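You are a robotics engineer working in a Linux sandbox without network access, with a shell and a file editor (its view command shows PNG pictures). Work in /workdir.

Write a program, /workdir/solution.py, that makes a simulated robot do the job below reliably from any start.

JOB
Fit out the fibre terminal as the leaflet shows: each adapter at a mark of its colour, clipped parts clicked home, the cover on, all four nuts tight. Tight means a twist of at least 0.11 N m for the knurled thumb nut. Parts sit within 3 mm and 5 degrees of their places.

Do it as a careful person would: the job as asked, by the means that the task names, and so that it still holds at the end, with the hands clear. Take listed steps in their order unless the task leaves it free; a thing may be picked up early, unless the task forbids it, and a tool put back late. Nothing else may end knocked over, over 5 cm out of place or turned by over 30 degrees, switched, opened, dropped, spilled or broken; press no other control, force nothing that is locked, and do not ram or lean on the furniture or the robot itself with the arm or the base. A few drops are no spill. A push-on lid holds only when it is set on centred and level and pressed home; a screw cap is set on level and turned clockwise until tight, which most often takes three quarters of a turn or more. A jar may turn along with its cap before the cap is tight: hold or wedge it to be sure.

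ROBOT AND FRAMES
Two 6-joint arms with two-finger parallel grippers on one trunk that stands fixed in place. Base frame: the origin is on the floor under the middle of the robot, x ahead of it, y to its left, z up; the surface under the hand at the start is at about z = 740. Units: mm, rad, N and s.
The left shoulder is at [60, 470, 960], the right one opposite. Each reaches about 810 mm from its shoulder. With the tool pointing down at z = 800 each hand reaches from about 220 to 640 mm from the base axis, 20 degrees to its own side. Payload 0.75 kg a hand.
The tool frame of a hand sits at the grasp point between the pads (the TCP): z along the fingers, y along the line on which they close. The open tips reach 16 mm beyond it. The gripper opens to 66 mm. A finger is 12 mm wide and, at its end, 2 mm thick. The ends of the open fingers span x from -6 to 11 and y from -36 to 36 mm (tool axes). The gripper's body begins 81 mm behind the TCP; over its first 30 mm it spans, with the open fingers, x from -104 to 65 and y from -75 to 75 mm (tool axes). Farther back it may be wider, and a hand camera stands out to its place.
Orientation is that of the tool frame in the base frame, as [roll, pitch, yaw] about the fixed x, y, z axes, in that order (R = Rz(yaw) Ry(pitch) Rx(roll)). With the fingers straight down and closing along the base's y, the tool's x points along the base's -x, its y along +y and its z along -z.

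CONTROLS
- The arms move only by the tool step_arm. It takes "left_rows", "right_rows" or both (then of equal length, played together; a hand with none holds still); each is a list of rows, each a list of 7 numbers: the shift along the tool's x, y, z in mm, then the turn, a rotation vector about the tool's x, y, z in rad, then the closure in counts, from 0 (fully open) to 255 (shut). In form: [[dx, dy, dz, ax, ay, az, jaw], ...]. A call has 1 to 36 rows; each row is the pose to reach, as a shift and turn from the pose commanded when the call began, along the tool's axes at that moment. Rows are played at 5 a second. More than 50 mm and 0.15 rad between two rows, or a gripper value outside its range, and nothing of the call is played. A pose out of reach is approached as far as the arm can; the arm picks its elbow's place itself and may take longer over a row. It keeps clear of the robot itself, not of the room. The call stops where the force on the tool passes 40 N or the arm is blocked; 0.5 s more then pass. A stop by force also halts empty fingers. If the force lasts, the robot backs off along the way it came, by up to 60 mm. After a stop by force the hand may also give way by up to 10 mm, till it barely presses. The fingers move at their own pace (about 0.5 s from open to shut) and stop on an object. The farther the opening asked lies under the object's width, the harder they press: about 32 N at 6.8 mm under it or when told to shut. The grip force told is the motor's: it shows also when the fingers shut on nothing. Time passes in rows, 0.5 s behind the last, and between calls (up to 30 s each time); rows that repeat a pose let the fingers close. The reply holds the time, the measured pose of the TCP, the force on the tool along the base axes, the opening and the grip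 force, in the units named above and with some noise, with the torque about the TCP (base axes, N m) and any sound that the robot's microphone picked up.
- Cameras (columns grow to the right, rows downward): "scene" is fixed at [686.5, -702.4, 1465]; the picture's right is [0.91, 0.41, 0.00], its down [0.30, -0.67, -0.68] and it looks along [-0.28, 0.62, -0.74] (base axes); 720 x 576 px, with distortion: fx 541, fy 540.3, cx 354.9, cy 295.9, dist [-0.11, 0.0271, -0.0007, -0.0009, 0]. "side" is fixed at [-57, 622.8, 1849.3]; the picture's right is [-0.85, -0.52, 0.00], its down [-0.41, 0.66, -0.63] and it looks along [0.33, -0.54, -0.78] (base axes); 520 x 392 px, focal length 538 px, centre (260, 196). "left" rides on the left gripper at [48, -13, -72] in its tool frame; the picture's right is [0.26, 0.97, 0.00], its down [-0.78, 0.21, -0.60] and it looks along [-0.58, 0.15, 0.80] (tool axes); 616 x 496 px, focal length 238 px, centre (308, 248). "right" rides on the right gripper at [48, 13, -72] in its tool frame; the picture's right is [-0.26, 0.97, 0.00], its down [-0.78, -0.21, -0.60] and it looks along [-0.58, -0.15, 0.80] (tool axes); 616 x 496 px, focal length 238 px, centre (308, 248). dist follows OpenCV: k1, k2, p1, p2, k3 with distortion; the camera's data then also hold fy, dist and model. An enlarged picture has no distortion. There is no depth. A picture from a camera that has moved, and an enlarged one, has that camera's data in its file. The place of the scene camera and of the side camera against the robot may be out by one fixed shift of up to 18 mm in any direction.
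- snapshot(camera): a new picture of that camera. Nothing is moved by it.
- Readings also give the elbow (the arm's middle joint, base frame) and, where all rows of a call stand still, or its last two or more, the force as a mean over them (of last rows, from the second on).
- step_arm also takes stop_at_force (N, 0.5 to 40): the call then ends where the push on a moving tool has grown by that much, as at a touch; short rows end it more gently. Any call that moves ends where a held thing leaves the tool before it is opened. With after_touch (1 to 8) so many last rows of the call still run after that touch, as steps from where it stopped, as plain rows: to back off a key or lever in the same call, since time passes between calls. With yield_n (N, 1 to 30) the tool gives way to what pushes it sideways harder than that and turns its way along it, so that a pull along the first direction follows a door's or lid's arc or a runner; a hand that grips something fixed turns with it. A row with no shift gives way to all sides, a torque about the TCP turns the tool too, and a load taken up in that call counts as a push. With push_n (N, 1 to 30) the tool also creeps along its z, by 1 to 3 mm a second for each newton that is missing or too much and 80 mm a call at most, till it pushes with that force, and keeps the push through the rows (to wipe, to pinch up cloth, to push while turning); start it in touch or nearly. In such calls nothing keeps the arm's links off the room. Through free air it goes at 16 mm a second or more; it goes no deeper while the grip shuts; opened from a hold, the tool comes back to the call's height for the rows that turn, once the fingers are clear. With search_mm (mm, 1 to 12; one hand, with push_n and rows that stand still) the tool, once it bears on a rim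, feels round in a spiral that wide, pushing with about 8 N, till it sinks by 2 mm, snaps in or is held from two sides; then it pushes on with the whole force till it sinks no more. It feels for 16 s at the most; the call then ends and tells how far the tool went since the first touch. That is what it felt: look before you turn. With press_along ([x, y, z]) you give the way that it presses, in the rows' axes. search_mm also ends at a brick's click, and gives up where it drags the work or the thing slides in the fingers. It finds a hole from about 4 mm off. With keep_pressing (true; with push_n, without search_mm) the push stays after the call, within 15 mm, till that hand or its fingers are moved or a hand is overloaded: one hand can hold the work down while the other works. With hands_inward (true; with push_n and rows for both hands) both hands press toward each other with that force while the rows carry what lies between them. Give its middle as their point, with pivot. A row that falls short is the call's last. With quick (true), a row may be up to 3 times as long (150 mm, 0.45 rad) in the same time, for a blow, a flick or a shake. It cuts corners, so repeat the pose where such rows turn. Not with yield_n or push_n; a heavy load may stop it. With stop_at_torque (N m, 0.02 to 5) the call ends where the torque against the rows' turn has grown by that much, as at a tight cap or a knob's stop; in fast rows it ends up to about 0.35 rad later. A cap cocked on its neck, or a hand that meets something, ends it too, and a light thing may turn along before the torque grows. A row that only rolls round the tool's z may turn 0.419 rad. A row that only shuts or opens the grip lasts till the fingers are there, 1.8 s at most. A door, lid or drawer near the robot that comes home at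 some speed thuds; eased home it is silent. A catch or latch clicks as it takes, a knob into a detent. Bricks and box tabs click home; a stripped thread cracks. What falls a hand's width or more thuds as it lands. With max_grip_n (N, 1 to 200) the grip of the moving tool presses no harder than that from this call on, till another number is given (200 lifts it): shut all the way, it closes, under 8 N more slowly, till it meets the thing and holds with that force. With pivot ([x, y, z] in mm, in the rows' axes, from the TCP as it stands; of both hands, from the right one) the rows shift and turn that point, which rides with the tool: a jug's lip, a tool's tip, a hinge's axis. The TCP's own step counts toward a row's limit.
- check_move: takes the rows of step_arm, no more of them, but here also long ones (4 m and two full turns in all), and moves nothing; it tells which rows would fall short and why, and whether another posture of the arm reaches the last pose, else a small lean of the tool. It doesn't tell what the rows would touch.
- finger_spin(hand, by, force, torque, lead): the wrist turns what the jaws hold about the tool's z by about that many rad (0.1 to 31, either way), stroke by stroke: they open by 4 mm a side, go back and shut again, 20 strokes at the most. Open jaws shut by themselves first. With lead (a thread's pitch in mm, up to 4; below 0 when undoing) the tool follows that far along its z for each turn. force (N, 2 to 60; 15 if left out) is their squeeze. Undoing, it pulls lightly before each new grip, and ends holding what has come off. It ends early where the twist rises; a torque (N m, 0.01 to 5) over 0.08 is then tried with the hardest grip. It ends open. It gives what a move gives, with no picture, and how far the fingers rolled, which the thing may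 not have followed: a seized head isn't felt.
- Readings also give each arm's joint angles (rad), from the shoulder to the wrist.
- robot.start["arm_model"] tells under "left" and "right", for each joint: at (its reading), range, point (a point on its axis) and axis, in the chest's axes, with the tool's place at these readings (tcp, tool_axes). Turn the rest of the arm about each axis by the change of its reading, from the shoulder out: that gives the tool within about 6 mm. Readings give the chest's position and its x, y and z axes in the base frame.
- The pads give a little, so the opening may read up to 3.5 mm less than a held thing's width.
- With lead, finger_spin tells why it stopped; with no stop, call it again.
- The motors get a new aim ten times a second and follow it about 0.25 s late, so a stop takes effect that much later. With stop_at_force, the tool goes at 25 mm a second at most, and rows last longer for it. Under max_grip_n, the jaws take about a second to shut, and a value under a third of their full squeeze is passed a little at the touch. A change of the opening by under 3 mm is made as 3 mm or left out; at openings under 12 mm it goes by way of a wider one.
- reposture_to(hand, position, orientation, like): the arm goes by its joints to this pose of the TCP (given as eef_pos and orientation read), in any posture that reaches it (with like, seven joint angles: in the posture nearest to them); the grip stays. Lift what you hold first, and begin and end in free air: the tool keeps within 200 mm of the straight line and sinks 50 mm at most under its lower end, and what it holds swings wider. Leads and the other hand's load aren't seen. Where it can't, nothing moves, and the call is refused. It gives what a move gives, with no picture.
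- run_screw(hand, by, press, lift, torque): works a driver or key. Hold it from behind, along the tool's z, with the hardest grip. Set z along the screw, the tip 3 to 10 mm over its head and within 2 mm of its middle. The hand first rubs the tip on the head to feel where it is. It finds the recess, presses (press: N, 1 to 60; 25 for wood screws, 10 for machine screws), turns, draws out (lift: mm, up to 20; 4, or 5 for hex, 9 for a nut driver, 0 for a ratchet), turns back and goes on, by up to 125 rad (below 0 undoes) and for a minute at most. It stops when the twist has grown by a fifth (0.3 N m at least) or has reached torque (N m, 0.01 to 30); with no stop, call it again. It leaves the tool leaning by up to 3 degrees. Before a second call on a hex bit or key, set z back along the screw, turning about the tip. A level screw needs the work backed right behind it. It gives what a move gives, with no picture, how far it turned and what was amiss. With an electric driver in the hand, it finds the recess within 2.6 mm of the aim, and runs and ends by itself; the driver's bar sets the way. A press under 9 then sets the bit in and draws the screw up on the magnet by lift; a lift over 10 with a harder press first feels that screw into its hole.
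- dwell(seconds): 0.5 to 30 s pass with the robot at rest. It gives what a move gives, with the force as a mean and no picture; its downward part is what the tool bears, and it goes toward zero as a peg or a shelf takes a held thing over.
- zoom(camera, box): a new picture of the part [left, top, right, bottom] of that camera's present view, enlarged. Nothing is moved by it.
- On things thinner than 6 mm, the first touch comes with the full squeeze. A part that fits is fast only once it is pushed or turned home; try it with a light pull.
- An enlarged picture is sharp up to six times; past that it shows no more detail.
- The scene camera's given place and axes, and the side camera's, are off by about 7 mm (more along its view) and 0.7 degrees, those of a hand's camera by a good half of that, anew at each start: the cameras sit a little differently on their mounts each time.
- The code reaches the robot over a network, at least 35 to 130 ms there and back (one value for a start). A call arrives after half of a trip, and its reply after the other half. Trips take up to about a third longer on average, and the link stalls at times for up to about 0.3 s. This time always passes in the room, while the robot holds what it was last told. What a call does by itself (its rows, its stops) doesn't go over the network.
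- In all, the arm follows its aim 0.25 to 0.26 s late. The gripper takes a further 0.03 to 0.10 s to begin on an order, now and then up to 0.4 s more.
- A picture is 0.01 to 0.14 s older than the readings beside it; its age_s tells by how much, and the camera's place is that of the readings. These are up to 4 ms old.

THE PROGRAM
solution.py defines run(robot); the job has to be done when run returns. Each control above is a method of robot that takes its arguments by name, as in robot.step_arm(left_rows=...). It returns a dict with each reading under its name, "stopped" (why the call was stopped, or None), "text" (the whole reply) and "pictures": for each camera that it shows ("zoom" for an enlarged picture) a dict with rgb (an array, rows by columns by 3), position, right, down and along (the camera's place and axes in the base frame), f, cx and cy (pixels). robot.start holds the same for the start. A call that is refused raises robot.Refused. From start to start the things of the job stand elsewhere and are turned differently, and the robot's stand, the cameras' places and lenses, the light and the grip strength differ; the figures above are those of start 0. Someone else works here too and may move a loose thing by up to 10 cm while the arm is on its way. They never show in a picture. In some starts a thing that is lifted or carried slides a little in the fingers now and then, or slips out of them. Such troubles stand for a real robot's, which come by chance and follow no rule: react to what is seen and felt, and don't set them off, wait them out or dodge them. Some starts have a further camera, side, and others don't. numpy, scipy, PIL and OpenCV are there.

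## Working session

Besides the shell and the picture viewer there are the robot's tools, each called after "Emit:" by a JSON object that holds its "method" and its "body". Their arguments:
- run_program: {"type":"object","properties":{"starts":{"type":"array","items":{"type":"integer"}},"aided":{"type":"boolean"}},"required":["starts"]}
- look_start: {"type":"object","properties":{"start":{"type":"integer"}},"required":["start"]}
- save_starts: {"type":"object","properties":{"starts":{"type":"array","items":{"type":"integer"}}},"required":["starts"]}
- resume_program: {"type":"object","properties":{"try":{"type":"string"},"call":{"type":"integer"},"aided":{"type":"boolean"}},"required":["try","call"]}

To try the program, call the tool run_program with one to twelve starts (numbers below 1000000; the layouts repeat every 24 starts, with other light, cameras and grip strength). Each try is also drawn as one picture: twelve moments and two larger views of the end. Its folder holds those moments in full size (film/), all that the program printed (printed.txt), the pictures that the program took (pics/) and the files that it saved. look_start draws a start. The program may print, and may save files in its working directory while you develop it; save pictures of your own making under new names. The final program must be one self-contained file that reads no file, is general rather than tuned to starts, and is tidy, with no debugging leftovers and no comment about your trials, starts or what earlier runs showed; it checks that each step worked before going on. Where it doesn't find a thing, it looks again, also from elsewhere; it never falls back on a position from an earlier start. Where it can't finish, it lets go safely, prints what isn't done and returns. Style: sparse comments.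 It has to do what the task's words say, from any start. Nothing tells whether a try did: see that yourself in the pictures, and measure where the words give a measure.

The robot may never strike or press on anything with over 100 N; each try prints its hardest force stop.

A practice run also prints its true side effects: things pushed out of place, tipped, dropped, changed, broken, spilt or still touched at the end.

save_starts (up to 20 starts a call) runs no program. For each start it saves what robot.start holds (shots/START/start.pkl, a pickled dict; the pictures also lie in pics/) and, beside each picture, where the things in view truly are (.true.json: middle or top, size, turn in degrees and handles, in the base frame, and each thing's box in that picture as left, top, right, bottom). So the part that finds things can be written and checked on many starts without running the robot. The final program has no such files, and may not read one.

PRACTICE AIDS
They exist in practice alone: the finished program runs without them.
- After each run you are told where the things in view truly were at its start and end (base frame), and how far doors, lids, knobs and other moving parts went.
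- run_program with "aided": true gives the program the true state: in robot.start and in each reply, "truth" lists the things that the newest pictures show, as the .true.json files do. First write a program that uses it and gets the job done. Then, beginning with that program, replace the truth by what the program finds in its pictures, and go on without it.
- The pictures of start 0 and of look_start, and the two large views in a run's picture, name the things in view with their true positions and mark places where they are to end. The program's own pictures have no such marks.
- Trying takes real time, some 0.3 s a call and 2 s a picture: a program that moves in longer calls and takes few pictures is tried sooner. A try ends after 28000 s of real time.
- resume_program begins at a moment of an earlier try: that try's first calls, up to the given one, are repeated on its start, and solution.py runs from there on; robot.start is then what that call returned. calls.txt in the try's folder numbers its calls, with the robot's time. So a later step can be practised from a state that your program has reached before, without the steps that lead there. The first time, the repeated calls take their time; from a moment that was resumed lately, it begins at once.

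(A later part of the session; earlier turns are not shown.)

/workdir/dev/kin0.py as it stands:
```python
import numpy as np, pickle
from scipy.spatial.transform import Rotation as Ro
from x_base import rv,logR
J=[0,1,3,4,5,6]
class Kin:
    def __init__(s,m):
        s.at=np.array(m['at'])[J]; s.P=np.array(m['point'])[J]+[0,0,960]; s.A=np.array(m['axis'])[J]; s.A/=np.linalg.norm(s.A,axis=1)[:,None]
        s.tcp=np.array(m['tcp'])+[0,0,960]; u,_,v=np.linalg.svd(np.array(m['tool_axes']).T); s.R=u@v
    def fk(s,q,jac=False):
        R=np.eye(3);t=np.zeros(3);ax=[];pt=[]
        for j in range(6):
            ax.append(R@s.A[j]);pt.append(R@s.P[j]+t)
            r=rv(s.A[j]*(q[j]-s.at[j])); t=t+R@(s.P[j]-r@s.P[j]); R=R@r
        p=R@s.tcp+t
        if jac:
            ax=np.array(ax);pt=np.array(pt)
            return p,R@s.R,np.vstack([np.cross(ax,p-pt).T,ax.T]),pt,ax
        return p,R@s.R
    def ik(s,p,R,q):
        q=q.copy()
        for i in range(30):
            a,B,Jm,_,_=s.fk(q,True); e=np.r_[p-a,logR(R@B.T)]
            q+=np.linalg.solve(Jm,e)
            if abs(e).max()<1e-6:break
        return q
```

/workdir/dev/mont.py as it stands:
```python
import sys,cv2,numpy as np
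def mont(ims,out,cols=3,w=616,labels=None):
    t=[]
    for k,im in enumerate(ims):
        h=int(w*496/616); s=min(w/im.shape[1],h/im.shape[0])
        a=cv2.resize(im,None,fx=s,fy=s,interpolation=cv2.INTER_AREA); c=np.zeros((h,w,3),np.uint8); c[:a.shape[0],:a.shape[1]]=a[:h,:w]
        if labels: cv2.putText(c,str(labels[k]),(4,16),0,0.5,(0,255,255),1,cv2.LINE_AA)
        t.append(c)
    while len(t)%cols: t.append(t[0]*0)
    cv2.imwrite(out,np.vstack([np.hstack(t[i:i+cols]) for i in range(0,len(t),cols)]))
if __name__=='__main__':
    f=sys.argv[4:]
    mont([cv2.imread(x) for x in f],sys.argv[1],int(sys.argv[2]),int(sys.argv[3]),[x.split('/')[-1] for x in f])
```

```bash
mkdir -p /workdir/src; cd /workdir; cat > src/a_geom.py <<'E'
"""Fits out the fibre terminal in the leaflet's order, guided by edge models of its parts in the hand cameras."""
import cv2
import numpy as np
from scipy.spatial.transform import Rotation

PI = np.pi
X, Y, Z = np.eye(3)
norm = np.linalg.norm
inv = np.linalg.inv
rad = np.radians


def rot(v):
    return cv2.Rodrigues(np.asarray(v, float))[0]


def rotvec(R):
    return Rotation.from_matrix(R).as_rotvec()


def pose(p=(0, 0, 0), R=None):
    T = np.eye(4)
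    T[:3, 3] = p
    if R is not None:
        T[:3, :3] = R
    return T


def flat(x, y, z=0.0, yaw=0.0):
    return pose((x, y, z), rot(Z * yaw))


def turned(axis, angle):
    return pose(R=rot(np.asarray(axis) * angle))


def apply(T, P):
    return np.asarray(P, float) @ T[:3, :3].T + T[:3, 3]


def nudge(T, d):
    """T shifted and turned by the six numbers d, along its own axes."""
    return T @ pose(d[:3], rot(d[3:]))


def gap(A, B):
    """The six numbers that nudge A into B."""
    D = inv(A) @ B
    return np.r_[D[:3, 3], rotvec(D[:3, :3])]


def shifted(T, d):
    return pose(T[:3, 3] + d, T[:3, :3])


def wrap(a, period=2 * PI):
    return (a + period / 2) % period - period / 2


def heading(v):
    return np.arctan2(v[1], v[0])


def unit(v):
    v = np.asarray(v, float)
    return v / np.maximum(norm(v, axis=-1, keepdims=True), 1e-9)


def angle_between(a, b):
    return float(np.arccos(np.clip(unit(a) @ unit(b), -1, 1)))
E
cat > src/b_shape.py <<'E'


# ---------------------------------------------------------------- shapes

WHITE, MAT, BLUE, GREEN, YELLOW, RED, ORANGE, BLACK, SLATE, STEEL, HOLE, GLASS, FINGER, MARK, UNKNOWN = range(15)
ALBEDO = np.array([(205, 200, 185), (125, 125, 125), (55, 90, 165), (55, 130, 65), (215, 180, 45), (165, 50, 45),
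                   (215, 110, 50), (42, 42, 44), (68, 68, 70), (140, 140, 140), (35, 33, 30), (125, 135, 138),
                   (25, 25, 25), (60, 110, 115), (150, 150, 145)], np.float32)
VAGUE = np.isin(np.arange(15), (STEEL, GLASS))


class Shape:
    """Boxes (x0, x1, y0, y1, z0, z1, material) and upright cylinders (x, y, radius, z0, z1, material)."""

    def __init__(self, boxes=(), cyls=()):
        b = np.array(boxes, float).reshape(-1, 7)
        self.lo, self.hi = np.minimum(b[:, 0:6:2], b[:, 1:6:2]), np.maximum(b[:, 0:6:2], b[:, 1:6:2])
        self.cyl = np.array(cyls, float).reshape(-1, 6)
        self.material = np.r_[b[:, 6], self.cyl[:, 5]].astype(int)
        c = self.cyl
        lo = np.vstack([self.lo, np.c_[c[:, :2] - c[:, 2:3], c[:, 3]]]).min(0)
        hi = np.vstack([self.hi, np.c_[c[:, :2] + c[:, 2:3], c[:, 4]]]).max(0)
        self.centre, self.size = (lo + hi) / 2, hi - lo
        self.corners = np.array([[x, y, z] for x in (lo[0], hi[0]) for y in (lo[1], hi[1]) for z in (lo[2], hi[2])])

    def cast(self, eye, rays):
        """Where rays from the eye first hit: ray parameter, surface normal and material."""
        n = len(rays)
        rows = np.arange(n)
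        rays = np.where(np.abs(rays) < 1e-7, 1e-7, rays)
        best, normal, material = np.full(n, np.inf), np.zeros((n, 3)), np.full(n, UNKNOWN)
        if len(self.lo):
            near, far = [], []
            for k in range(3):
                a, b = (self.lo[:, k] - eye[k]) / rays[:, k:k + 1], (self.hi[:, k] - eye[k]) / rays[:, k:k + 1]
                near.append(np.minimum(a, b))
                far.append(np.maximum(a, b))
            t = np.maximum(np.maximum(near[0], near[1]), near[2])
            t[(t > np.minimum(np.minimum(far[0], far[1]), far[2])) | (t < 0)] = np.inf
            i = t.argmin(1)
            best, material = t[rows, i], self.material[i]
            axis = np.argmax([m[rows, i] for m in near], 0)
            normal[rows, axis] = -np.sign(rays[rows, axis])
        if len(self.cyl):
            c = self.cyl
            o = eye[:2] - c[:, :2]
            a = (rays[:, :2] ** 2).sum(1)[:, None]
            b = rays[:, :2] @ o.T
            disc = b * b - a * ((o * o).sum(1) - c[:, 2] ** 2)
            root = np.sqrt(np.maximum(disc, 0))
            z0, z1 = (c[:, 3] - eye[2]) / rays[:, 2:], (c[:, 4] - eye[2]) / rays[:, 2:]
            side, cap = (-b - root) / a, np.minimum(z0, z1)
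            t = np.maximum(side, cap)
            t[(disc < 0) | (t > np.minimum((-b + root) / a, np.maximum(z0, z1))) | (t < 0)] = np.inf
            i = t.argmin(1)
            hit = t[rows, i] < best
            i, r = i[hit], rows[hit]
            best[hit], material[hit] = t[r, i], self.material[len(self.lo) + i]
            radial = np.c_[(o[i] + rays[hit, :2] * best[hit, None]) / c[i, 2:3], np.zeros(len(i))]
            normal[hit] = np.where((cap[r, i] > side[r, i])[:, None], -np.sign(rays[hit, 2:]) * Z, radial)
        return best, normal, np.where(np.isfinite(best), material, UNKNOWN)

    def outline(self, eye, spacing):
        """Points on the edges that face the eye, their tangents, and the solid that each lies on."""
        points, tangents, owner = [], [], []

        def along(length):
            count = int(round(length / spacing))
            return (np.arange(count) + 0.5) / max(count, 1)

        for i, (lo, hi) in enumerate(zip(self.lo, self.hi)):
            for k in range(3):
                s = along(hi[k] - lo[k]) if hi[k] - lo[k] > 0.9 else ()
                a, b = (k + 1) % 3, (k + 2) % 3
                for pa, seen_a in ((lo[a], eye[a] < lo[a]), (hi[a], eye[a] > hi[a])):
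                    for pb, seen_b in ((lo[b], eye[b] < lo[b]), (hi[b], eye[b] > hi[b])):
                        decal = (hi[a] - lo[a] < 0.1 and not seen_a) or (hi[b] - lo[b] < 0.1 and not seen_b)
                        if len(s) and (seen_a or seen_b) and not decal:
                            p = np.empty((len(s), 3))
                            p[:, k], p[:, a], p[:, b] = lo[k] + s * (hi[k] - lo[k]), pa, pb
                            points.append(p)
                            tangents.append(np.tile(np.eye(3)[k], (len(s), 1)))
                            owner += [i] * len(s)
        for i, (x, y, r, z0, z1, _) in enumerate(self.cyl, len(self.lo)):
            a = along(2 * PI * r) * 2 * PI
            for z in (z0, z1) if z1 - z0 > 0.1 else (z1 if eye[2] > z1 else z0,):
                points.append(np.c_[x + r * np.cos(a), y + r * np.sin(a), np.full(len(a), z)])
                tangents.append(np.c_[-np.sin(a), np.cos(a), np.zeros(len(a))])
                owner += [i] * len(a)
            away = np.hypot(eye[0] - x, eye[1] - y)
            s = along(z1 - z0)
            for side in (-1, 1) if away > 1.5 * r and z1 - z0 > 0.9 else ():
                a = np.arctan2(eye[1] - y, eye[0] - x) + side * np.arccos(r / away)
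                points.append(np.c_[np.full(len(s), x + r * np.cos(a)), np.full(len(s), y + r * np.sin(a)),
                                    z0 + s * (z1 - z0)])
                tangents.append(np.tile(Z, (len(s), 1)))
                owner += [i] * len(s)
        return np.vstack(points), np.vstack(tangents), np.array(owner, int)


def cast_all(things, eye, rays):
    best, normal, material = np.full(len(rays), np.inf), np.zeros((len(rays), 3)), np.full(len(rays), UNKNOWN)
    dirs = unit(rays)
    for shape, T in things:
        to = apply(T, shape.centre) - eye
        near = np.flatnonzero(to @ to - (dirs @ to) ** 2 < shape.size @ shape.size / 4 + 1)
        if len(near):
            t, n, m = shape.cast(apply(inv(T), eye), rays[near] @ T[:3, :3])
            hit = t < best[near]
            i = near[hit]
            best[i], normal[i], material[i] = t[hit], n[hit] @ T[:3, :3].T, m[hit]
    return best, normal, material
E
cat > src/d_fit.py <<'E'


# ---------------------------------------------------------------- edge fitting

class View:
    """A picture with its lens; points are given in the camera's frame."""

    def __init__(self, picture):
        self.rgb = np.ascontiguousarray(picture["rgb"][..., :3])
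        self.f = float(picture["f"])
        self.c = np.array([picture["cx"], picture["cy"]], float) - 0.5
        self.size = np.array(self.rgb.shape[1::-1])
        self.log = cv2.GaussianBlur(np.log(self.rgb.astype(np.float32) + 12), (0, 0), 0.8)
        self.blind = np.zeros(self.rgb.shape[:2], bool)

    def project(self, P):
        return P[..., :2] / np.maximum(P[..., 2:], 1.0) * self.f + self.c

    def rays(self, uv):
        uv = np.asarray(uv, float)
        return np.concatenate([(uv - self.c) / self.f, np.ones(uv.shape[:-1] + (1,))], -1)

    def shows(self, uv, margin=2):
        inside = ((uv >= margin) & (uv < self.size - 1 - margin)).all(-1)
        i = np.clip(np.round(uv), 0, self.size - 1).astype(int)
        return inside & ~self.blind[i[..., 1], i[..., 0]]

    def sample(self, uv):
        return cv2.remap(self.log, uv.astype(np.float32), None, cv2.INTER_LINEAR, borderMode=cv2.BORDER_REPLICATE)


class Edges:
    """The edges of some things (shape, pose) that a view should show when their common frame stands at T.

    Other things hide them or lie behind them; floor is the table's pose in that frame."""

    def __init__(self, view, things, T, others=(), floor=None, up=Z, pixels=5.0):
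        self.view = view
        eye, R = inv(T)[:3, 3], T[:3, :3]
        P, D, owner = [], [], []
        for k, (shape, at) in enumerate(things):
            depth = max(apply(T @ at, shape.centre)[2], 90)
            p, d, o = shape.outline(apply(inv(at), eye), max(pixels * depth / view.f, 0.35))
            P.append(apply(at, p))
            D.append(d @ at[:3, :3].T)
            owner.append(o + 1000 * k)
        P, D, owner = np.vstack(P), np.vstack(D), np.concatenate(owner)
        C = apply(T, P)
        uv = view.project(C)
        along = (view.project(apply(T, P + 0.1 * D)) - uv) * C[:, 2:] / view.f / 0.1
        keep = (C[:, 2] > 20) & view.shows(uv) & (norm(along, axis=1) > 0.3)
        every = list(things) + list(others)
        keep[keep] = (1 - cast_all(every, eye, P[keep] - eye)[0]) * C[keep, 2] < 0.4
        P, D, C, uv, owner, along = P[keep], D[keep], C[keep], uv[keep], owner[keep], unit(along[keep])
        normal = np.c_[-along[:, 1], along[:, 0]]
        step = np.maximum(0.3 * view.f / C[:, 2:], 0.9)
        sides = []
        for sign in (-1, 1):
            rays = view.rays(uv + sign * step * normal) @ R
            t, n, m = cast_all(every, eye, rays)
            if floor is not None:
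                on = ~np.isfinite(t)
                t[on] = (floor[:3, 3] - eye) @ floor[:3, 2] / (rays[on] @ floor[:3, 2])
                n[on], m[on] = floor[:3, 2], MAT
            sides.append((np.minimum(t, 1e4), n, m, np.log(ALBEDO[m] * (0.72 + 0.28 * (n @ up))[:, None] + 12)))
        (t0, n0, m0, c0), (t1, n1, m1, c1) = sides
        folded, stepped = (n0 * n1).sum(1) < 0.6, np.abs(t0 - t1) > 2.5 + 3 * step[:, 0] * C[:, 2] / view.f
        keep = ((m0 != m1) | folded | stepped) & (m0 != FINGER) & (m1 != FINGER)
        change = c1 - c0
        self.sure = ((m0 != m1) & ~VAGUE[m0] & ~VAGUE[m1] & (norm(change, axis=1) > 0.45))[keep]
        self.P, self.D, self.owner, self.change = P[keep], D[keep], owner[keep], change[keep]
        self.either = ((m0 == MARK) | (m1 == MARK))[keep]
        self.weight = np.where(self.sure, 1.0, 0.5)

    def geometry(self, T):
        """Pixels, normals in the picture, and how the pixels move along these with a nudge of T."""
        v, R = self.view, T[:3, :3]
        C = apply(T, self.P)
        uv = v.project(C)
        along = unit(v.project(C + 0.1 * self.D @ R.T) - uv)
        n = np.c_[-along[:, 1], along[:, 0]]
        g = (np.c_[n, -(n * C[:, :2]).sum(1) / C[:, 2]] * v.f / C[:, 2:]) @ R
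        return uv, n, np.c_[g, np.cross(self.P, g)], v.f / C[:, 2]

    def strength(self, step):
        """How well steps of colour (points, offsets, 3) agree with the expected ones, 0 to 1."""
        want = np.where(norm(self.change, axis=1, keepdims=True) > 0.05, unit(self.change), 0)
        signed, size = (step * want[:, None]).sum(-1), norm(step, axis=-1)
        g = np.where(self.sure[:, None], np.maximum(signed, 0), 0.7 * size + 0.3 * signed)
        return g / (g + np.where(self.sure, 0.10, 0.06)[:, None])

    def search(self, T, reach):
        """Candidates for each edge point, as offsets along its normal within reach (mm), with their strengths."""
        uv, n, J, scale = self.geometry(T)
        half = int(np.clip(np.ceil(reach * np.median(scale)), 3, 40))
        offsets = np.arange(-half - 2, half + 3)
        line = uv[:, None] + offsets[None, :, None] * n[:, None]
        across = np.c_[n[:, 1], -n[:, 0]][:, None] * 1.3
        colour = (self.view.sample(line) + self.view.sample(line + across) + self.view.sample(line - across)) / 3
        s = self.strength(colour[:, 2:] - colour[:, :-2])
        mid, before, after = s[:, 1:-1], s[:, :-2], s[:, 2:]
        peak = np.where((mid >= before) & (mid > after) & (mid > 0.2) & self.view.shows(line[:, 2:-2], 1), mid, 0)
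        fine = offsets[2:-2] + np.clip(0.5 * (before - after) / np.minimum(before - 2 * mid + after, -1e-6), -0.5, 0.5)
        top = np.argsort(-peak, 1)[:, :4]
        return np.take_along_axis(fine, top, 1), np.take_along_axis(peak, top, 1), J, scale


class Fit:
    def __init__(self, T, support=0.0, count=0, info=None):
        self.T, self.support, self.count = T, support, count
        self.info = np.zeros((6, 6)) if info is None else info


def spread(shift, turn):
    """The information matrix of a pose that is known to so many mm and degrees."""
    return np.diag(1 / np.r_[np.broadcast_to(shift, 3), rad(np.broadcast_to(turn, 3))] ** 2)


def refine(edges, T, prior, info, reaches=(2.0, 0.8)):
    """Pulls the edges onto the pictures' own, against a prior pose with that information."""
    edges = [e for e in edges if len(e.P) > 3]
    if not edges:
        return Fit(T)
    weight = np.concatenate([e.weight for e in edges])
    share = 1 / (1 + len(weight) / 60)
    for reach in reaches:
        offset, power, J, scale = (np.concatenate(part) for part in zip(*(e.search(T, reach) for e in edges)))
        noise = np.hypot(0.35, 0.1 * scale)
        d, off_prior, rows = np.zeros(6), gap(prior, T), np.arange(len(J))
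        for width in np.geomspace(0.6 * reach, 0.2 * reach, 7):
            miss = offset - (J @ d)[:, None]
            belief = power ** 2 * np.exp(-0.5 * (miss / np.maximum(width * scale, 1.5 * noise)[:, None]) ** 2)
            best = belief.argmax(1)
            w = weight * belief[rows, best] / (belief[rows, best] + 0.15) / noise ** 2 * share
            H = J.T @ (J * w[:, None])
            d = d + np.linalg.solve(H + info, J.T @ (w * miss[rows, best]) - info @ (off_prior + d))
        T = nudge(T, d)
    met = (power * np.exp(-0.5 * ((offset - (J @ d)[:, None]) / (2 * noise[:, None])) ** 2)).max(1)
    fit = Fit(T, float(np.minimum(met / 0.5, 1) @ weight / weight.sum()), len(weight), H)
    fit.met, fit.miss, fit.edges = met, miss[rows, best], edges
    return fit


def scan(edges, poses, blur):
    """How well the edges agree with their picture, blurred by so many pixels, at each of many poses."""
    view = edges.view
    pick = np.linspace(0, len(edges.P) - 1, min(len(edges.P), 260)).astype(int)
    P, D = edges.P[pick], edges.D[pick]
    sure, weight, change = edges.sure[pick], edges.weight[pick], edges.change[pick]
    want = np.where(norm(change, axis=1, keepdims=True) > 0.05, unit(change), 0).astype(np.float32)
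    soft = cv2.GaussianBlur(view.log, (0, 0), blur)
    gx, gy = (cv2.Sobel(soft, cv2.CV_32F, *k, scale=blur / 4) for k in ((1, 0), (0, 1)))
    gx[view.blind], gy[view.blind] = 0, 0
    scores = []
    for k in range(0, len(poses), 1500):
        Ts = np.asarray(poses[k:k + 1500], np.float32)
        Rt = Ts[:, :3, :3].transpose(0, 2, 1)
        C = P.astype(np.float32) @ Rt + Ts[:, None, :3, 3]
        uv = view.project(C).astype(np.float32)
        t = D.astype(np.float32) @ Rt
        t = t[..., :2] - C[..., :2] / C[..., 2:] * t[..., 2:]
        t /= norm(t, axis=-1, keepdims=True) + 1e-6
        step = (cv2.remap(gy, uv, None, cv2.INTER_LINEAR) * t[..., :1]
                - cv2.remap(gx, uv, None, cv2.INTER_LINEAR) * t[..., 1:])
        signed = np.einsum("pnk,nk->pn", step, want)
        g = np.where(sure, np.maximum(signed, 0), 0.7 * np.sqrt(np.einsum("pnk,pnk->pn", step, step)) + 0.3 * signed)
        scores.append((g / (g + np.where(sure, 0.15, 0.08))) @ weight / weight.sum())
    return np.concatenate(scores)
E
cat > dev/lib.py <<'E'
import glob,sys,pickle,json
for _f in sorted(glob.glob('/workdir/src/*.py')):
    exec(compile(open(_f).read(),_f,'exec'),globals())
np.set_printoptions(suppress=True,linewidth=200,precision=2)
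from mont import mont
def campose(p):
    u,_,v=np.linalg.svd(np.c_[p['right'],p['down'],p['along']])
    return pose(p['position'],u@v)
def draw(view,edges,T,met=None,scale=1,img=None):
    if img is None: img=cv2.resize(view.rgb[:,:,::-1],None,fx=scale,fy=scale,interpolation=cv2.INTER_CUBIC).copy()
    uv=view.project(apply(T,edges.P))
    for k,p in enumerate(uv):
        c=(0,255,255) if met is None else ((0,255,0) if met[k]>0.25 else (0,0,255))
        cv2.circle(img,tuple(((p+0.5)*scale*16-8).astype(int)),12,c,-1,cv2.LINE_AA,4)
    return img
E
cat > dev/cad_shell.py <<'E'
from lib import *
P0=dict(L=99,W=68,H=22,t=2.4,fl=2.4,sill=8,fi=-58.5,ft=2.6,sw=7,cw=11,ch=21,pitch=29,my0=-55,my1=-46,mw=6,
 n1=-43,n2=-72,nw=8.5,nz=10,px=110,pr=8.5,ph=34,sr=2.5,sh=48,wy=6,wh=20,
 s1=-25,s2=-69,sy=-9,spr=4.5,sph=15,tr=3.5,tph=17,d1=0.5,d2=86.5,dy=20,br=6,bh=14,dr=2.5,dh=24,
 c1=-31,c2=-83,cy=38,csh=27,b0=-91,b1=-23,bw=6,bz=9,k0=15,k1=78,ky0=-37,ky1=-19.5,kt=2.4,kh=8)
def shell(p):
    g=type('P',(),p); L,W,H,t=g.L,g.W,g.H,g.t
    B=[(-L,L,-W,W,0,g.fl),(-L,-L+t,-W,W,0,H),(L-t,L,-W,W,0,H),(-L,L,W-t,W,0,g.nz),(-L,g.n2-g.nw,W-t,W,0,H),(g.n2+g.nw,g.n1-g.nw,W-t,W,0,H),(g.n1+g.nw,L,W-t,W,0,H),(-L,L,-W,g.fi,0,g.sill)]
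    xs=[(k-2.5)*g.pitch for k in range(6)]
    for a,b in zip([None]+xs,xs+[None]):
        for w,y0,y1,h in((g.sw,-W,-W+g.ft,H),(g.sw,g.fi-g.ft,g.fi,H),(g.cw,-W+g.ft,g.fi-g.ft,g.ch)):
            B.append((-L if a is None else a+w,L if b is None else b-w,y0,y1,0,h))
    B+=[(g.b0,g.b1,g.cy-g.bw,g.cy+g.bw,0,g.bz),(g.k0,g.k1,g.ky0,g.ky0+g.kt,0,g.kh),(g.k0,g.k1,g.ky1-g.kt,g.ky1,0,g.kh),(g.k0,g.k0+g.kt,g.ky0,g.ky1,0,g.kh),(g.k1-g.kt,g.k1,g.ky0,g.ky1,0,g.kh)]
    B+=[(s*L,s*g.px,-g.wy,g.wy,0,g.wh) for s in(-1,1)]
    B=[b+(WHITE,) for b in B]
    B+=[(x-g.mw,x+g.mw,g.my0,g.my1,g.fl,g.fl+0.05,c) for x,c in zip(xs,(BLUE,BLUE,GREEN,GREEN,BLUE,GREEN))]
    C=[]
    for s in(-1,1): C+=[(s*g.px,0,g.pr,0,g.ph,WHITE),(s*g.px,0,g.sr,g.ph,g.sh-0.8,STEEL)]
    for x in(g.s1,g.s2): C+=[(x,g.sy,g.spr,0,g.sph,WHITE),(x,g.sy,g.tr,g.tph-0.05,g.tph,WHITE)]
    for x in(g.d1,g.d2): C+=[(x,g.dy,g.br,0,g.bh,WHITE),(x,g.dy,g.dr,g.bh,g.dh,WHITE)]
    for x in(g.c1,g.c2): C+=[(x,g.cy,g.sr,g.bz,g.csh,STEEL)]
    return Shape(B,C)
def fingermask(v):
    g=cv2.GaussianBlur(v.rgb.max(2),(0,0),1.5)
    v.blind=cv2.dilate((g<58).astype(np.uint8),np.ones((7,7)))>0
def locate(v,sh,T,rng=np.random.default_rng(0)):
    things=[(sh,np.eye(4))]
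    for s,a,blur in((12,3,5),(4,1.5,2.5),(1.5,0.7,1.2)):
        e=Edges(v,things,T,floor=np.eye(4))
        for it in range(2):
            Ts=[T]+[nudge(T,np.r_[rng.normal(0,s/(1+it),3)*[1,1,.6],rad(rng.normal(0,a/(1+it),3))]) for _ in range(2500)]
            sc=scan(e,Ts,blur); T=Ts[sc.argmax()]
    e=Edges(v,things,T,floor=np.eye(4))
    return refine([e],T,T,spread(20,5),(3,1.5,0.8))
if __name__=='__main__':
    import time
    L=pickle.load(open('/workdir/runs/004_start3/log.pkl','rb'))
    sh=shell(P0); W=flat(461,-176,740,rad(-91)); ims=[]
    for d in L:
        if 'right' in d['pictures'] and len(ims)<12:
            p=d['pictures']['right']; v=View(p); fingermask(v); T0=inv(campose(p))@W
            t=time.time(); f=locate(v,sh,T0)
            Cw=W@inv(f.T); C0=campose(p)
            print(round(f.support,2),f.count,Cw[:3,3]-C0[:3,3],np.degrees(rotvec(Cw[:3,:3]@C0[:3,:3].T)),round(time.time()-t,1))
            ims.append(draw(v,f.edges[0],f.T,f.met,1.5))
    mont([i[:560] for i in ims[:12:2]],'/tmp/m.png',2,924)
E
cd dev; python3 cad_shell.py
```

```text
0.74 773 [-6.55  1.69 -3.69] [-2.99 -3.22  6.91] 1.1
0.46 610 [-1.76 -2.43  9.94] [-3.2  -0.46  5.98] 1.1
0.67 675 [-4.24 -0.27 -1.3 ] [-2.26 -3.89  7.21] 1.2
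0.66 678 [-0.26  5.63  2.4 ] [-3.14 -3.38  7.02] 1.2
0.67 884 [-2.86  8.63  3.71] [-2.64 -4.24  7.25] 1.0
0.34 897 [17.5  -8.47 14.82] [4.68 1.69 4.66] 1.0
0.31 773 [ 5.4   4.96 12.64] [-0.42 -0.81  3.49] 1.0
0.45 644 [ -3.81 -17.84   0.89] [ 4.24 -2.58  7.57] 1.0
0.68 723 [-7.1   0.6  -0.89] [-1.83 -2.4   7.2 ] 1.0
0.69 730 [-8.59  5.02 -0.25] [-1.79 -2.8   7.71] 1.3
0.32 951 [-7.58 -4.18 13.63] [ 1.9  -0.99  5.02] 1.4
0.74 693 [-6.72  0.63 -3.86] [-2.7  -3.23  6.38] 1.3
```

View /tmp/m.png

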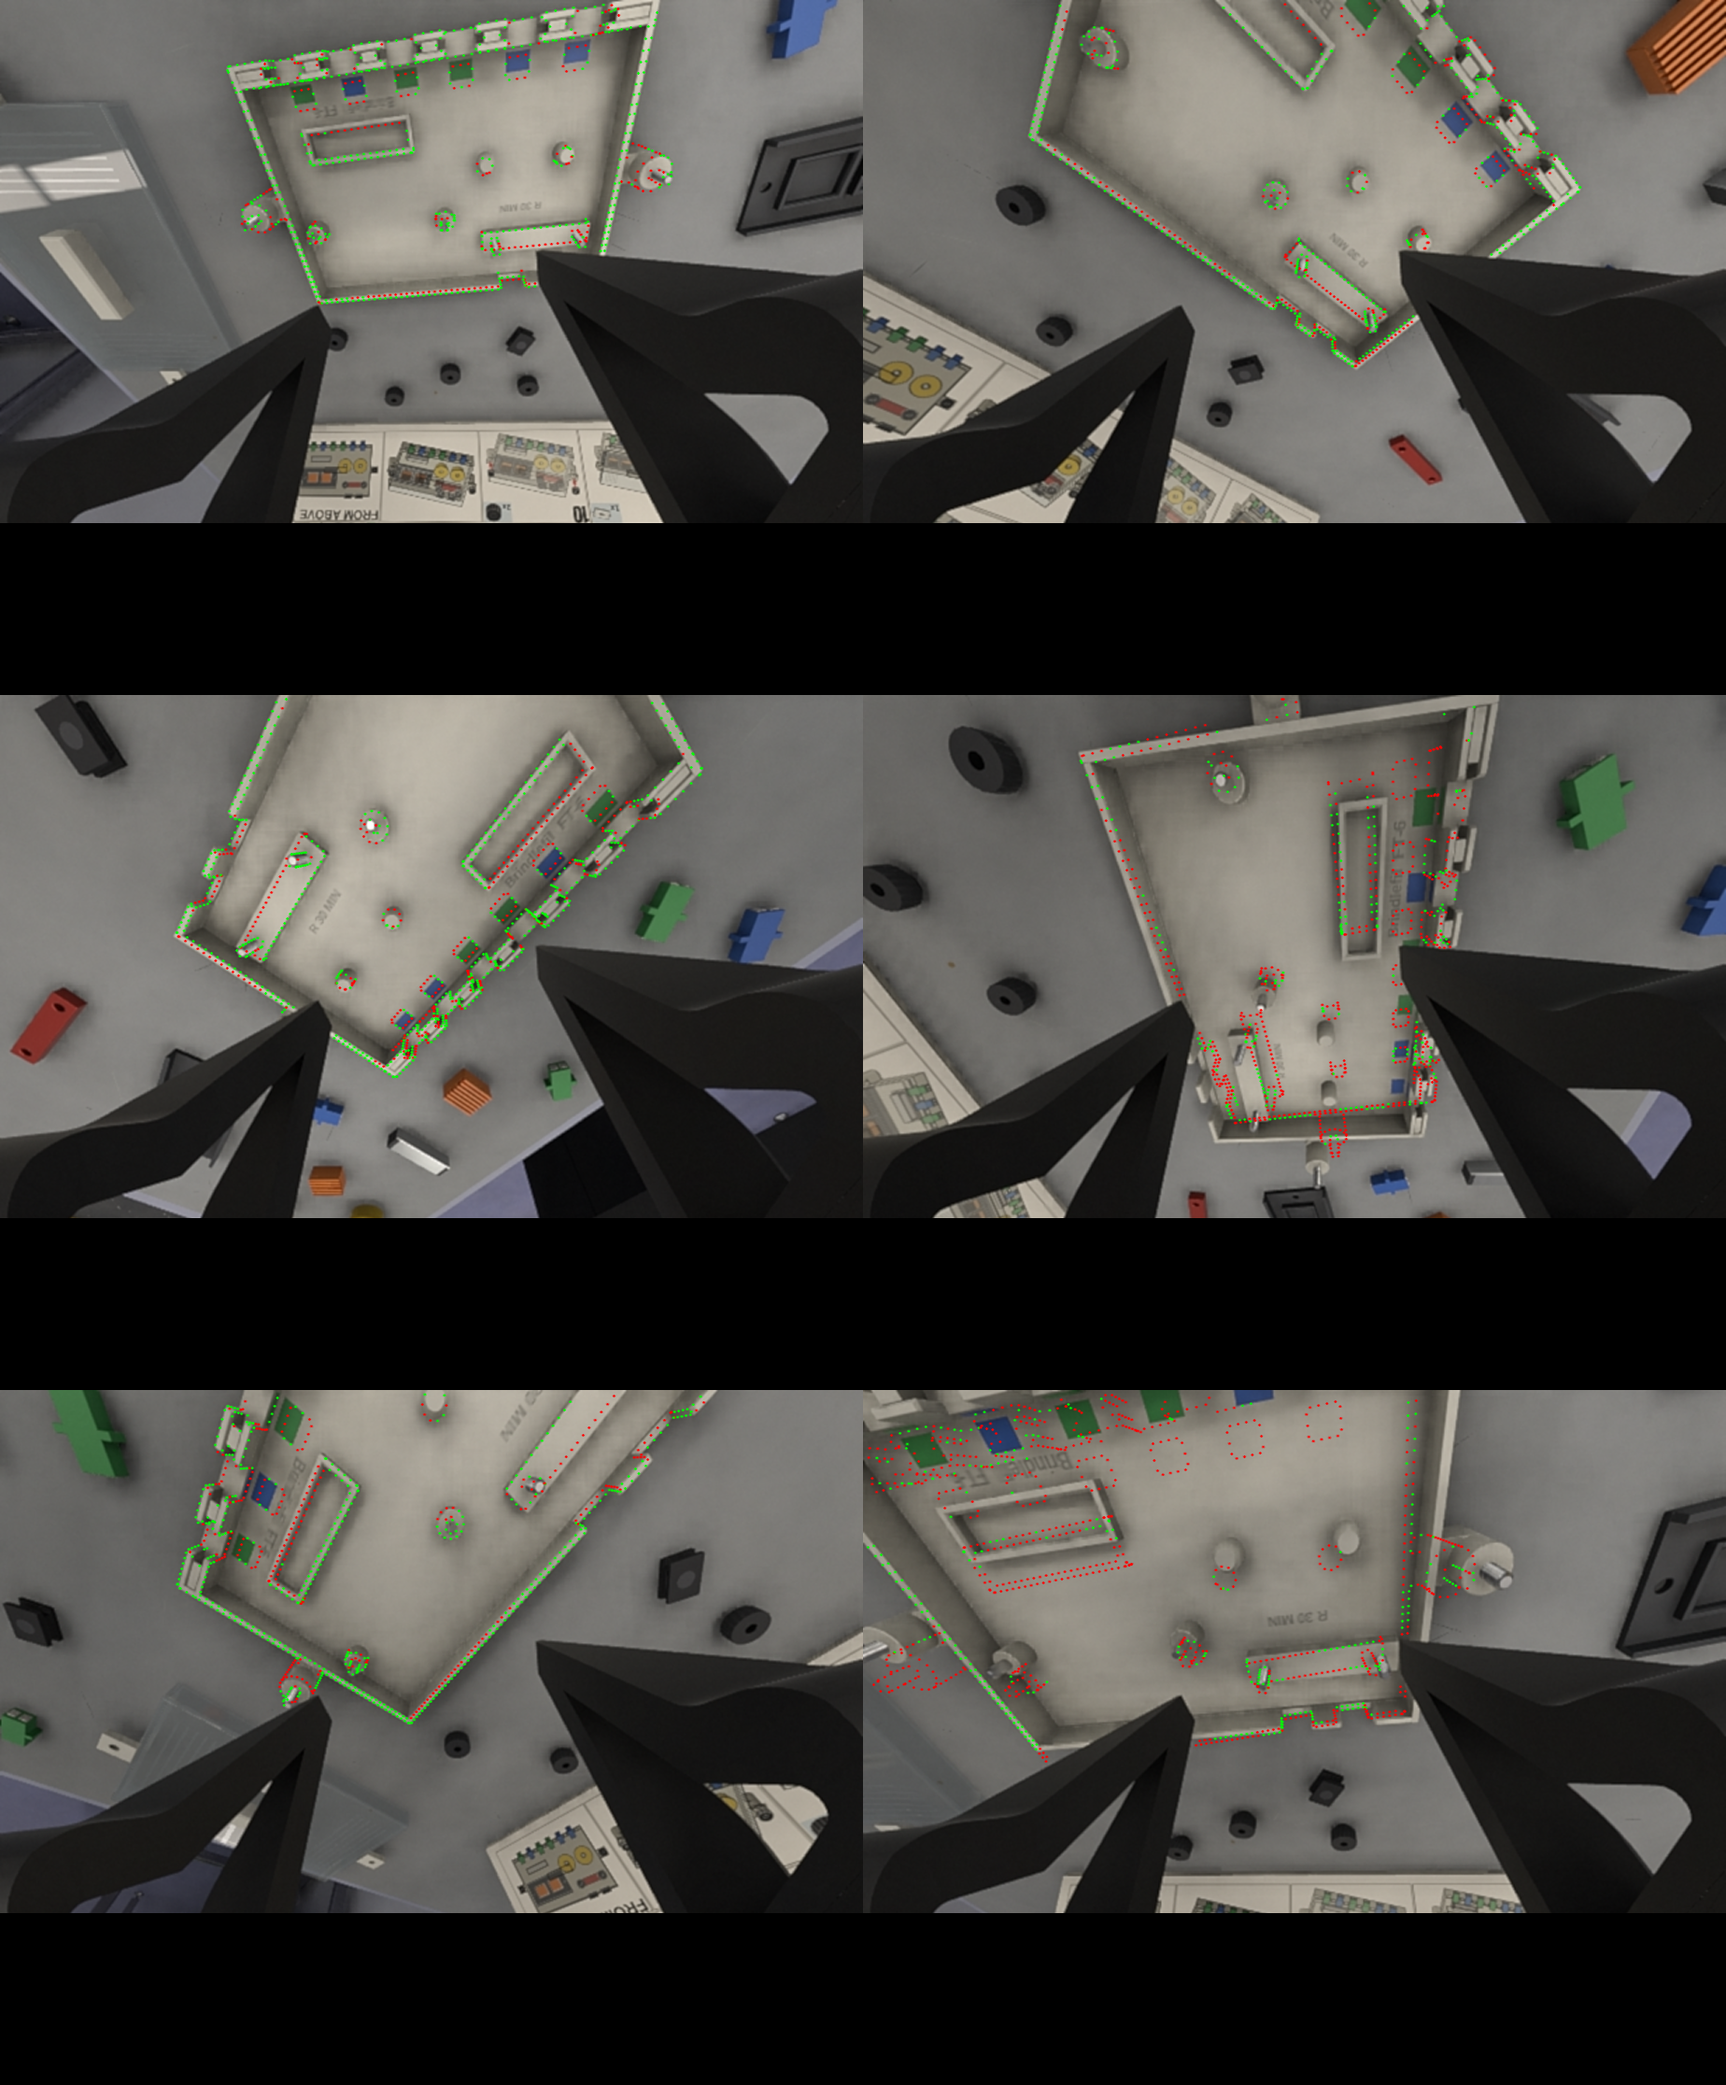

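```bash
cd /workdir/dev; cat > ba.py <<'E'
from lib import *
def move_points(sh,sh2,P,owner):
    Q=P.copy(); nb=len(sh.lo); b=owner<nb; o=owner[b]
    u=(P[b]-sh.lo[o])/(sh.hi[o]-sh.lo[o]); Q[b]=sh2.lo[o]+u*(sh2.hi[o]-sh2.lo[o])
    o=owner[~b]-nb; c,c2=sh.cyl[o],sh2.cyl[o]; p=P[~b]
    Q[~b]=np.c_[c2[:,:2]+(p[:,:2]-c[:,:2])*(c2[:,2]/c[:,2])[:,None], c2[:,3]+(p[:,2]-c[:,3])/(c[:,4]-c[:,3])*(c2[:,4]-c2[:,3])]
    return Q
def ba(make,p,frames,fixed=(),reaches=(3,2.5,2,1.5,1.2,1,0.8,0.6,0.5),floor=np.eye(4),sig=3.0,up=Z):
    names=[k for k in p if k not in fixed]; n=len(names); p=dict(p); p0=dict(p)
    for reach in reaches:
        sh=make(p); alts=[make({**p,k:p[k]+0.01}) for k in names]
        data=[]
        for fr in frames:
            rows=[]
            for v in fr['views']:
                e=Edges(v,[(sh,np.eye(4))],fr['T'],floor=floor,pixels=5,up=up)
                if len(e.P)<10: continue
                off,pw,J,sc=e.search(fr['T'],reach)
                Jp=np.stack([((move_points(sh,a,e.P,e.owner)-e.P)/0.01*J[:,:3]).sum(1) for a in alts],1)
                rows.append((off,pw,J,sc,Jp,e.weight))
            data.append([np.concatenate(x) for x in zip(*rows)])
        dp=np.zeros(n); ds=[np.zeros(6) for _ in frames]
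        for width in np.geomspace(0.6*reach,0.25*reach,5):
            S=np.eye(n)/sig**2; g=-(np.array([p[k]-p0[k] for k in names])+dp)/sig**2; back=[]
            for fr,(off,pw,J,sc,Jp,wt),d in zip(frames,data,ds):
                noise=np.hypot(0.35,0.1*sc); miss=off-(J@d+Jp@dp)[:,None]
                bel=pw**2*np.exp(-0.5*(miss/np.maximum(width*sc,1.5*noise)[:,None])**2); b=bel.argmax(1); r=np.arange(len(b))
                w=wt*bel[r,b]/(bel[r,b]+0.15)/noise**2/20; m=miss[r,b]
                A=J.T@(J*w[:,None])+fr.get('info',spread(10,5)); Bm=J.T@(Jp*w[:,None]); ga=J.T@(w*m); Ai=inv(A)
                if 'prior' in fr: ga=ga-fr['info']@(gap(fr['prior'],fr['T'])+d)
                S+=Jp.T@(Jp*w[:,None])-Bm.T@Ai@Bm; g+=Jp.T@(w*m)-Bm.T@Ai@ga; back.append((Ai,Bm,ga))
                fr['sup']=np.minimum((pw*np.exp(-0.5*(miss/(2*noise[:,None]))**2)).max(1)/0.5,1)@wt/wt.sum()
            st=np.linalg.solve(S,g); dp+=st
            for d,(Ai,Bm,ga) in zip(ds,back): d+=Ai@(ga-Bm@st)
        for k,x in zip(names,dp): p[k]+=x
        for fr,d in zip(frames,ds): fr['T']=nudge(fr['T'],d)
    sd=np.sqrt(np.diag(inv(S)))
    print(' '.join(f'{k}={p[k]:.2f}({s:.2f})' for k,s in zip(names,sd)))
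    print('support',np.array([f['sup'] for f in frames]))
    return p
def frames_of(run,test=lambda tag:True):
    L=pickle.load(open(f'/workdir/runs/{run}/log.pkl','rb')); out=[]
    for i,d in enumerate(L):
        for h in('left','right'):
            if h in d['pictures'] and test(d['tag']):
                vs=[View(d['pictures'][h])]
                for e in L[i+1:]:
                    if 'zoom' not in e['pictures']: break
                    vs.append(View(e['pictures']['zoom']))
                out.append(dict(views=vs,C=campose(d['pictures'][h]),state=d['state'],hand=h,tag=d['tag']))
    return out
E
cat > ba_shell.py <<'E'
from ba import *; from cad_shell import *
F=frames_of('004_start3',lambda t:t!='jaw')+frames_of('005_start3',lambda t:t[:2] in('fr','cr','po','ba','st'))
W=flat(461,-176,740,rad(-91)); P0.update(my0=-57.5,my1=-48.5,bw=7,ky0=-37.5)
sh=shell(P0)
for fr in F:
    for v in fr['views']: fingermask(v)
    C=fr['C']; C1=pose(C[:3,3]+[-5,3,-1],rot(rad([-2.5,-3.2,7.1]))@C[:3,:3])
    f=locate(fr['views'][0],sh,inv(C1)@W); fr['T']=f.T; fr['s0']=f.support
print(np.array([f['s0'] for f in F]))
G=[f for f in F if f['s0']>0.45]
p=ba(shell,P0,G,fixed=('L',))
p=ba(shell,p,G,fixed=('L',),reaches=(1.5,1,0.7,0.5,0.4,0.4))
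for f in G: f.pop('views')
pickle.dump((p,G),open('shell_ba.pkl','wb'))
E
time python3 ba_shell.py
```

```text
[0.79 0.71 0.69 0.74 0.73 0.74 0.67 0.69 0.73 0.77 0.65 0.81 0.77 0.54 0.69 0.75 0.82 0.75 0.49 0.76 0.69 0.67 0.48 0.67 0.66 0.67 0.68 0.72 0.72 0.46 0.74]
W=67.19(0.02) H=20.34(0.13) t=2.98(0.02) fl=2.55(0.14) sill=9.82(0.15) fi=-58.33(0.02) ft=2.20(0.02) sw=6.80(0.02) cw=10.82(0.04) ch=17.90(0.18) pitch=28.73(0.01) my0=-56.74(0.03) my1=-48.87(0.03) mw=5.92(0.02) n1=-41.59(0.06) n2=-71.24(0.07) nw=7.78(0.04) nz=5.68(0.17) px=109.81(0.06) pr=7.43(0.03) ph=33.19(0.19) sr=2.49(0.03) sh=46.29(0.29) wy=7.51(0.05) wh=18.66(0.27) s1=-25.74(0.06) s2=-69.33(0.07) sy=-9.75(0.04) spr=3.47(0.04) sph=16.44(0.22) tr=3.50(0.04) tph=16.45(0.22) d1=0.99(0.06) d2=86.16(0.06) dy=19.96(0.05) br=5.91(0.03) bh=14.04(0.20) dr=2.44(0.04) dh=23.89(0.26) c1=-30.73(0.06) c2=-82.23(0.08) cy=37.71(0.03) csh=24.26(0.24) b0=-90.05(0.09) b1=-22.88(0.06) bw=6.87(0.02) bz=10.55(0.16) k0=14.67(0.04) k1=76.53(0.05) ky0=-37.71(0.03) ky1=-19.50(0.03) kt=2.03(0.03) kh=8.30(0.14)
support [0.92 0.92 0.91 0.91 0.91 0.92 0.91 0.94 0.93 0.93 0.91 0.94 0.93 0.7  0.92 0.91 0.89 0.91 0.9  0.9  0.93 0.93 0.43 0.89 0.92 0.92 0.87 0.87 0.72 0.5  0.92]
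W=67.19(0.02) H=20.32(0.13) t=2.98(0.02) fl=2.53(0.14) sill=9.81(0.15) fi=-58.32(0.02) ft=2.18(0.02) sw=6.80(0.02) cw=10.76(0.05) ch=17.72(0.18) pitch=28.73(0.01) my0=-56.74(0.03) my1=-48.87(0.03) mw=5.92(0.02) n1=-41.59(0.06) n2=-71.24(0.07) nw=7.78(0.04) nz=5.65(0.17) px=109.81(0.06) pr=7.43(0.03) ph=33.16(0.19) sr=2.49(0.03) sh=46.23(0.29) wy=7.49(0.05) wh=18.61(0.27) s1=-25.74(0.06) s2=-69.33(0.07) sy=-9.75(0.04) spr=3.47(0.04) sph=16.42(0.22) tr=3.50(0.04) tph=16.43(0.22) d1=0.99(0.06) d2=86.17(0.06) dy=19.97(0.05) br=5.91(0.03) bh=14.00(0.20) dr=2.44(0.04) dh=23.86(0.27) c1=-30.73(0.06) c2=-82.23(0.08) cy=37.70(0.03) csh=24.20(0.24) b0=-90.05(0.09) b1=-22.89(0.06) bw=6.87(0.02) bz=10.53(0.16) k0=14.66(0.04) k1=76.54(0.05) ky0=-37.70(0.03) ky1=-19.50(0.03) kt=2.03(0.03) kh=8.27(0.14)
support [0.92 0.92 0.91 0.91 0.91 0.93 0.91 0.94 0.93 0.93 0.91 0.94 0.93 0.7  0.92 0.91 0.89 0.9  0.9  0.9  0.93 0.93 0.43 0.89 0.92 0.92 0.87 0.87 0.72 0.49 0.92]
real	1m1.895s
user	1m7.496s
sys	0m1.075s
```

```bash
cd /workdir/dev; cat > ba_shell2.py <<'E'
from ba import *; from cad_shell import *
p,G0=pickle.load(open('shell_ba.pkl','rb'))
F=frames_of('004_start3',lambda t:t!='jaw')+frames_of('005_start3',lambda t:t[:2] in('fr','cr','po','ba','st'))
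s=1.0101; dz=1.47
zs='H fl sill ch nz ph sh wh sph tph bh dh csh bz kh'.split()
p={k:v*s+(dz if k in zs else 0) for k,v in p.items()}
p.update(L=100,H=22,spr=4.6,sph=15.5,pitch=29)
G=[]
for f,g in zip(F,G0):
    if g['sup']<0.8: continue
    for v in f['views']: fingermask(v)
    T=g['T'].copy(); T[:3,3]*=s; f['T']=T@flat(0,0,-dz); G.append(f)
p=ba(shell,p,G,fixed=('L','H','pitch','sph'),reaches=(0.8,0.6,0.5,0.4,0.4))
ims=[draw(f['views'][1],Edges(f['views'][1],[(shell(p),np.eye(4))],f['T'],floor=np.eye(4)),f['T']) for f in [G[i] for i in (12,15,19,21,22,25)]]
mont(ims,'/tmp/m.png',3,616)
for f in G: f.pop('views')
pickle.dump((p,G),open('shell_ba2.pkl','wb'))
E
python3 ba_shell2.py
cat > calib0.py <<'E'
from lib import *
from kin0 import Kin,J
from scipy.optimize import least_squares
p,G=pickle.load(open('shell_ba2.pkl','rb'))
st=pickle.load(open('/workdir/shots/3/start.pkl','rb')); K=Kin(st['arm_model']['right'])
rows=[]
for f in G:
    s=f['state']; R=Rotation.from_euler('xyz',s['right_orientation']).as_matrix(); T=pose(s['right_eef_pos'],R)
    q=K.ik(T[:3,3],R,np.array(s['right_joint angles'])[J]); _,_,Jm,pt,ax=K.fk(q,True)
    pts=[(pt[1]+pt[2])/2,(pt[2]+pt[4])/2,(pt[4]+T[:3,3])/2]; tau=np.zeros(6)
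    for j in range(6):
        for k,(c,m) in enumerate(zip(pts,(0.8,0.7,0.9))):
            if j<=(1,2,5)[k]: tau[j]+=ax[j]@np.cross(c-pt[j],[0,0,-9.81*m])/1000
    rows.append((q,inv(T)@f['C'],tau,f['T']))
def res(x,mode):
    W=flat(461+x[0],-176+x[1],740+x[2],rad(-91)+x[3]); out=[]
    for q,M,tau,T in rows:
        dq=x[4:10]+(x[16:22]*tau if mode else 0)
        C=nudge(pose(*K.fk(q+dq))@M,x[10:16]); Cm=W@inv(T)
        d=gap(Cm@inv(M),C@inv(M)); R=(Cm@inv(M))[:3,:3]; out.append(np.r_[R@d[:3],np.degrees(R@d[3:])*3])
    return np.r_[np.ravel(out),x[:3]/0.5,x[3]/0.005,x[4:10]/0.1,x[10:13]/4,x[13:16]/0.01,x[16:22]/0.02]
for mode in(0,1):
    r=least_squares(res,np.zeros(22),args=(mode,)); x=r.x
    print('W',x[:3],np.degrees(x[3]),'off',np.degrees(x[4:10]),'mount',x[10:13],np.degrees(x[13:16]),'comp deg/Nm',np.degrees(x[16:22]))
    e=r.fun[:6*len(rows)].reshape(-1,6)/[1,1,1,3,3,3]; print('rms',e.std(0))
print(np.c_[e,[r[2][1:5] for r in rows]])
E
python3 calib0.py
```

```text
W=67.84(0.02) t=3.01(0.02) fl=3.97(0.07) sill=11.33(0.08) fi=-58.92(0.03) ft=2.13(0.02) sw=6.88(0.02) cw=10.67(0.05) ch=18.98(0.13) my0=-57.33(0.03) my1=-49.39(0.03) mw=5.98(0.02) n1=-42.00(0.07) n2=-71.95(0.07) nw=7.86(0.04) nz=7.15(0.12) px=110.94(0.08) pr=7.50(0.03) ph=34.90(0.16) sr=2.52(0.03) sh=48.01(0.29) wy=7.55(0.05) wh=20.11(0.26) s1=-26.06(0.07) s2=-70.04(0.09) sy=-9.82(0.05) spr=5.07(0.03) tr=3.33(0.74) tph=18.35(1.30) d1=0.98(0.06) d2=87.01(0.07) dy=20.13(0.05) br=5.96(0.03) bh=15.66(0.17) dr=2.45(0.04) dh=25.67(0.26) c1=-31.04(0.06) c2=-83.07(0.08) cy=38.08(0.03) csh=25.89(0.21) b0=-90.98(0.10) b1=-23.11(0.06) bw=6.94(0.02) bz=12.04(0.11) k0=14.80(0.05) k1=77.28(0.06) ky0=-38.10(0.03) ky1=-19.71(0.03) kt=2.06(0.03) kh=9.77(0.08)
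support [0.9  0.91 0.9  0.9  0.9  0.92 0.91 0.94 0.92 0.92 0.9  0.93 0.92 0.92 0.91 0.9  0.88 0.88 0.9  0.93 0.93 0.87 0.9  0.91 0.88 0.88 0.91]
W [ 0.25  0.07 -0.02] 0.2509867318725024 off [ 1.65  0.04  0.12 -3.96 -0.81 -4.31] mount [ 0.71  0.87 -1.46] [ 0.21  0.05 -0.03] comp deg/Nm [0. 0. 0. 0. 0. 0.]
rms [0.2  0.23 0.26 0.06 0.18 0.05]
W [ 0.18  0.02 -0.01] 0.2585417189108482 off [ 1.65 -0.29  0.16 -3.96 -0.69 -4.32] mount [ 0.73  0.29 -0.64] [ 0.21  0.05 -0.03] comp deg/Nm [ 0.    0.03 -0.01  0.02  0.    0.  ]
rms [0.17 0.24 0.24 0.07 0.18 0.05]
[[ 0.01 -0.24 -0.01  0.05  0.05 -0.02  7.63  3.53  0.   -0.01]
 [ 0.2  -0.09 -0.1   0.1   0.09 -0.01  8.26  3.51  0.   -0.01]
 [ 0.1   0.08 -0.08  0.02  0.14 -0.04  8.23  3.48  0.   -0.01]
 [ 0.21 -0.12  0.08 -0.01  0.17 -0.02  7.96  3.45  0.   -0.02]
 [ 0.1  -0.05  0.08  0.02  0.08  0.    7.58  3.33  0.   -0.02]
 [ 0.04 -0.04  0.26  0.    0.04  0.03  7.2   3.26  0.   -0.01]
 [ 0.2   0.16  0.07  0.02  0.18  0.02  7.48  3.22  0.   -0.  ]
 [-0.01  0.16 -0.15  0.02  0.14  0.02  7.58  3.24  0.   -0.  ]
 [ 0.08 -0.07 -0.47  0.1   0.16 -0.01  7.85  3.43  0.   -0.01]
 [-0.12 -0.21 -0.23  0.09  0.07  0.02  7.37  3.29  0.   -0.01]
 [ 0.29  0.16 -0.11 -0.01  0.09 -0.01  8.57  3.46  0.01 -0.01]
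 [ 0.11 -0.58  0.13  0.07  0.05 -0.05  7.68  3.62  0.   -0.02]
 [-0.17 -0.12 -0.5   0.06 -0.31  0.1   6.44  2.91  0.   -0.01]
 [-0.11 -0.18  0.24 -0.01 -0.02  0.08  6.16  2.85  0.   -0.01]
 [-0.06 -0.04  0.35  0.03 -0.05  0.03  6.84  3.06  0.01 -0.  ]
 [ 0.04 -0.3   0.22  0.12 -0.07  0.04  7.07  3.11  0.   -0.01]
 [-0.16 -0.02 -0.37 -0.11 -0.41 -0.05  7.09  3.11  0.   -0.  ]
 [-0.29  0.01 -0.22 -0.09 -0.49 -0.04  7.84  3.31  0.01 -0.01]
 [-0.24 -0.28  0.07  0.04 -0.12 -0.    7.86  3.31  0.01 -0.01]
 [-0.2  -0.06  0.44 -0.03 -0.13  0.04  7.69  3.22  0.01 -0.01]
 [ 0.31  0.09  0.2  -0.02  0.11  0.08  6.84  3.    0.   -0.01]
 [-0.22  0.05  0.16  0.02  0.03  0.    8.34  3.43  0.   -0.01]
 [-0.09  0.21  0.17 -0.07 -0.07 -0.05  8.36  3.44  0.   -0.01]
 [ 0.1   0.63 -0.16 -0.13  0.02 -0.11  9.24  3.64  0.   -0.01]
 [ 0.15  0.39  0.1  -0.1   0.12 -0.07  9.22  3.62  0.01 -0.01]
 [ 0.13  0.31  0.19  0.01  0.01 -0.06  9.02  3.56  0.   -0.02]
 [ 0.32  0.21 -0.4   0.08  0.35  0.03  6.91  3.06  0.    0.  ]]
```

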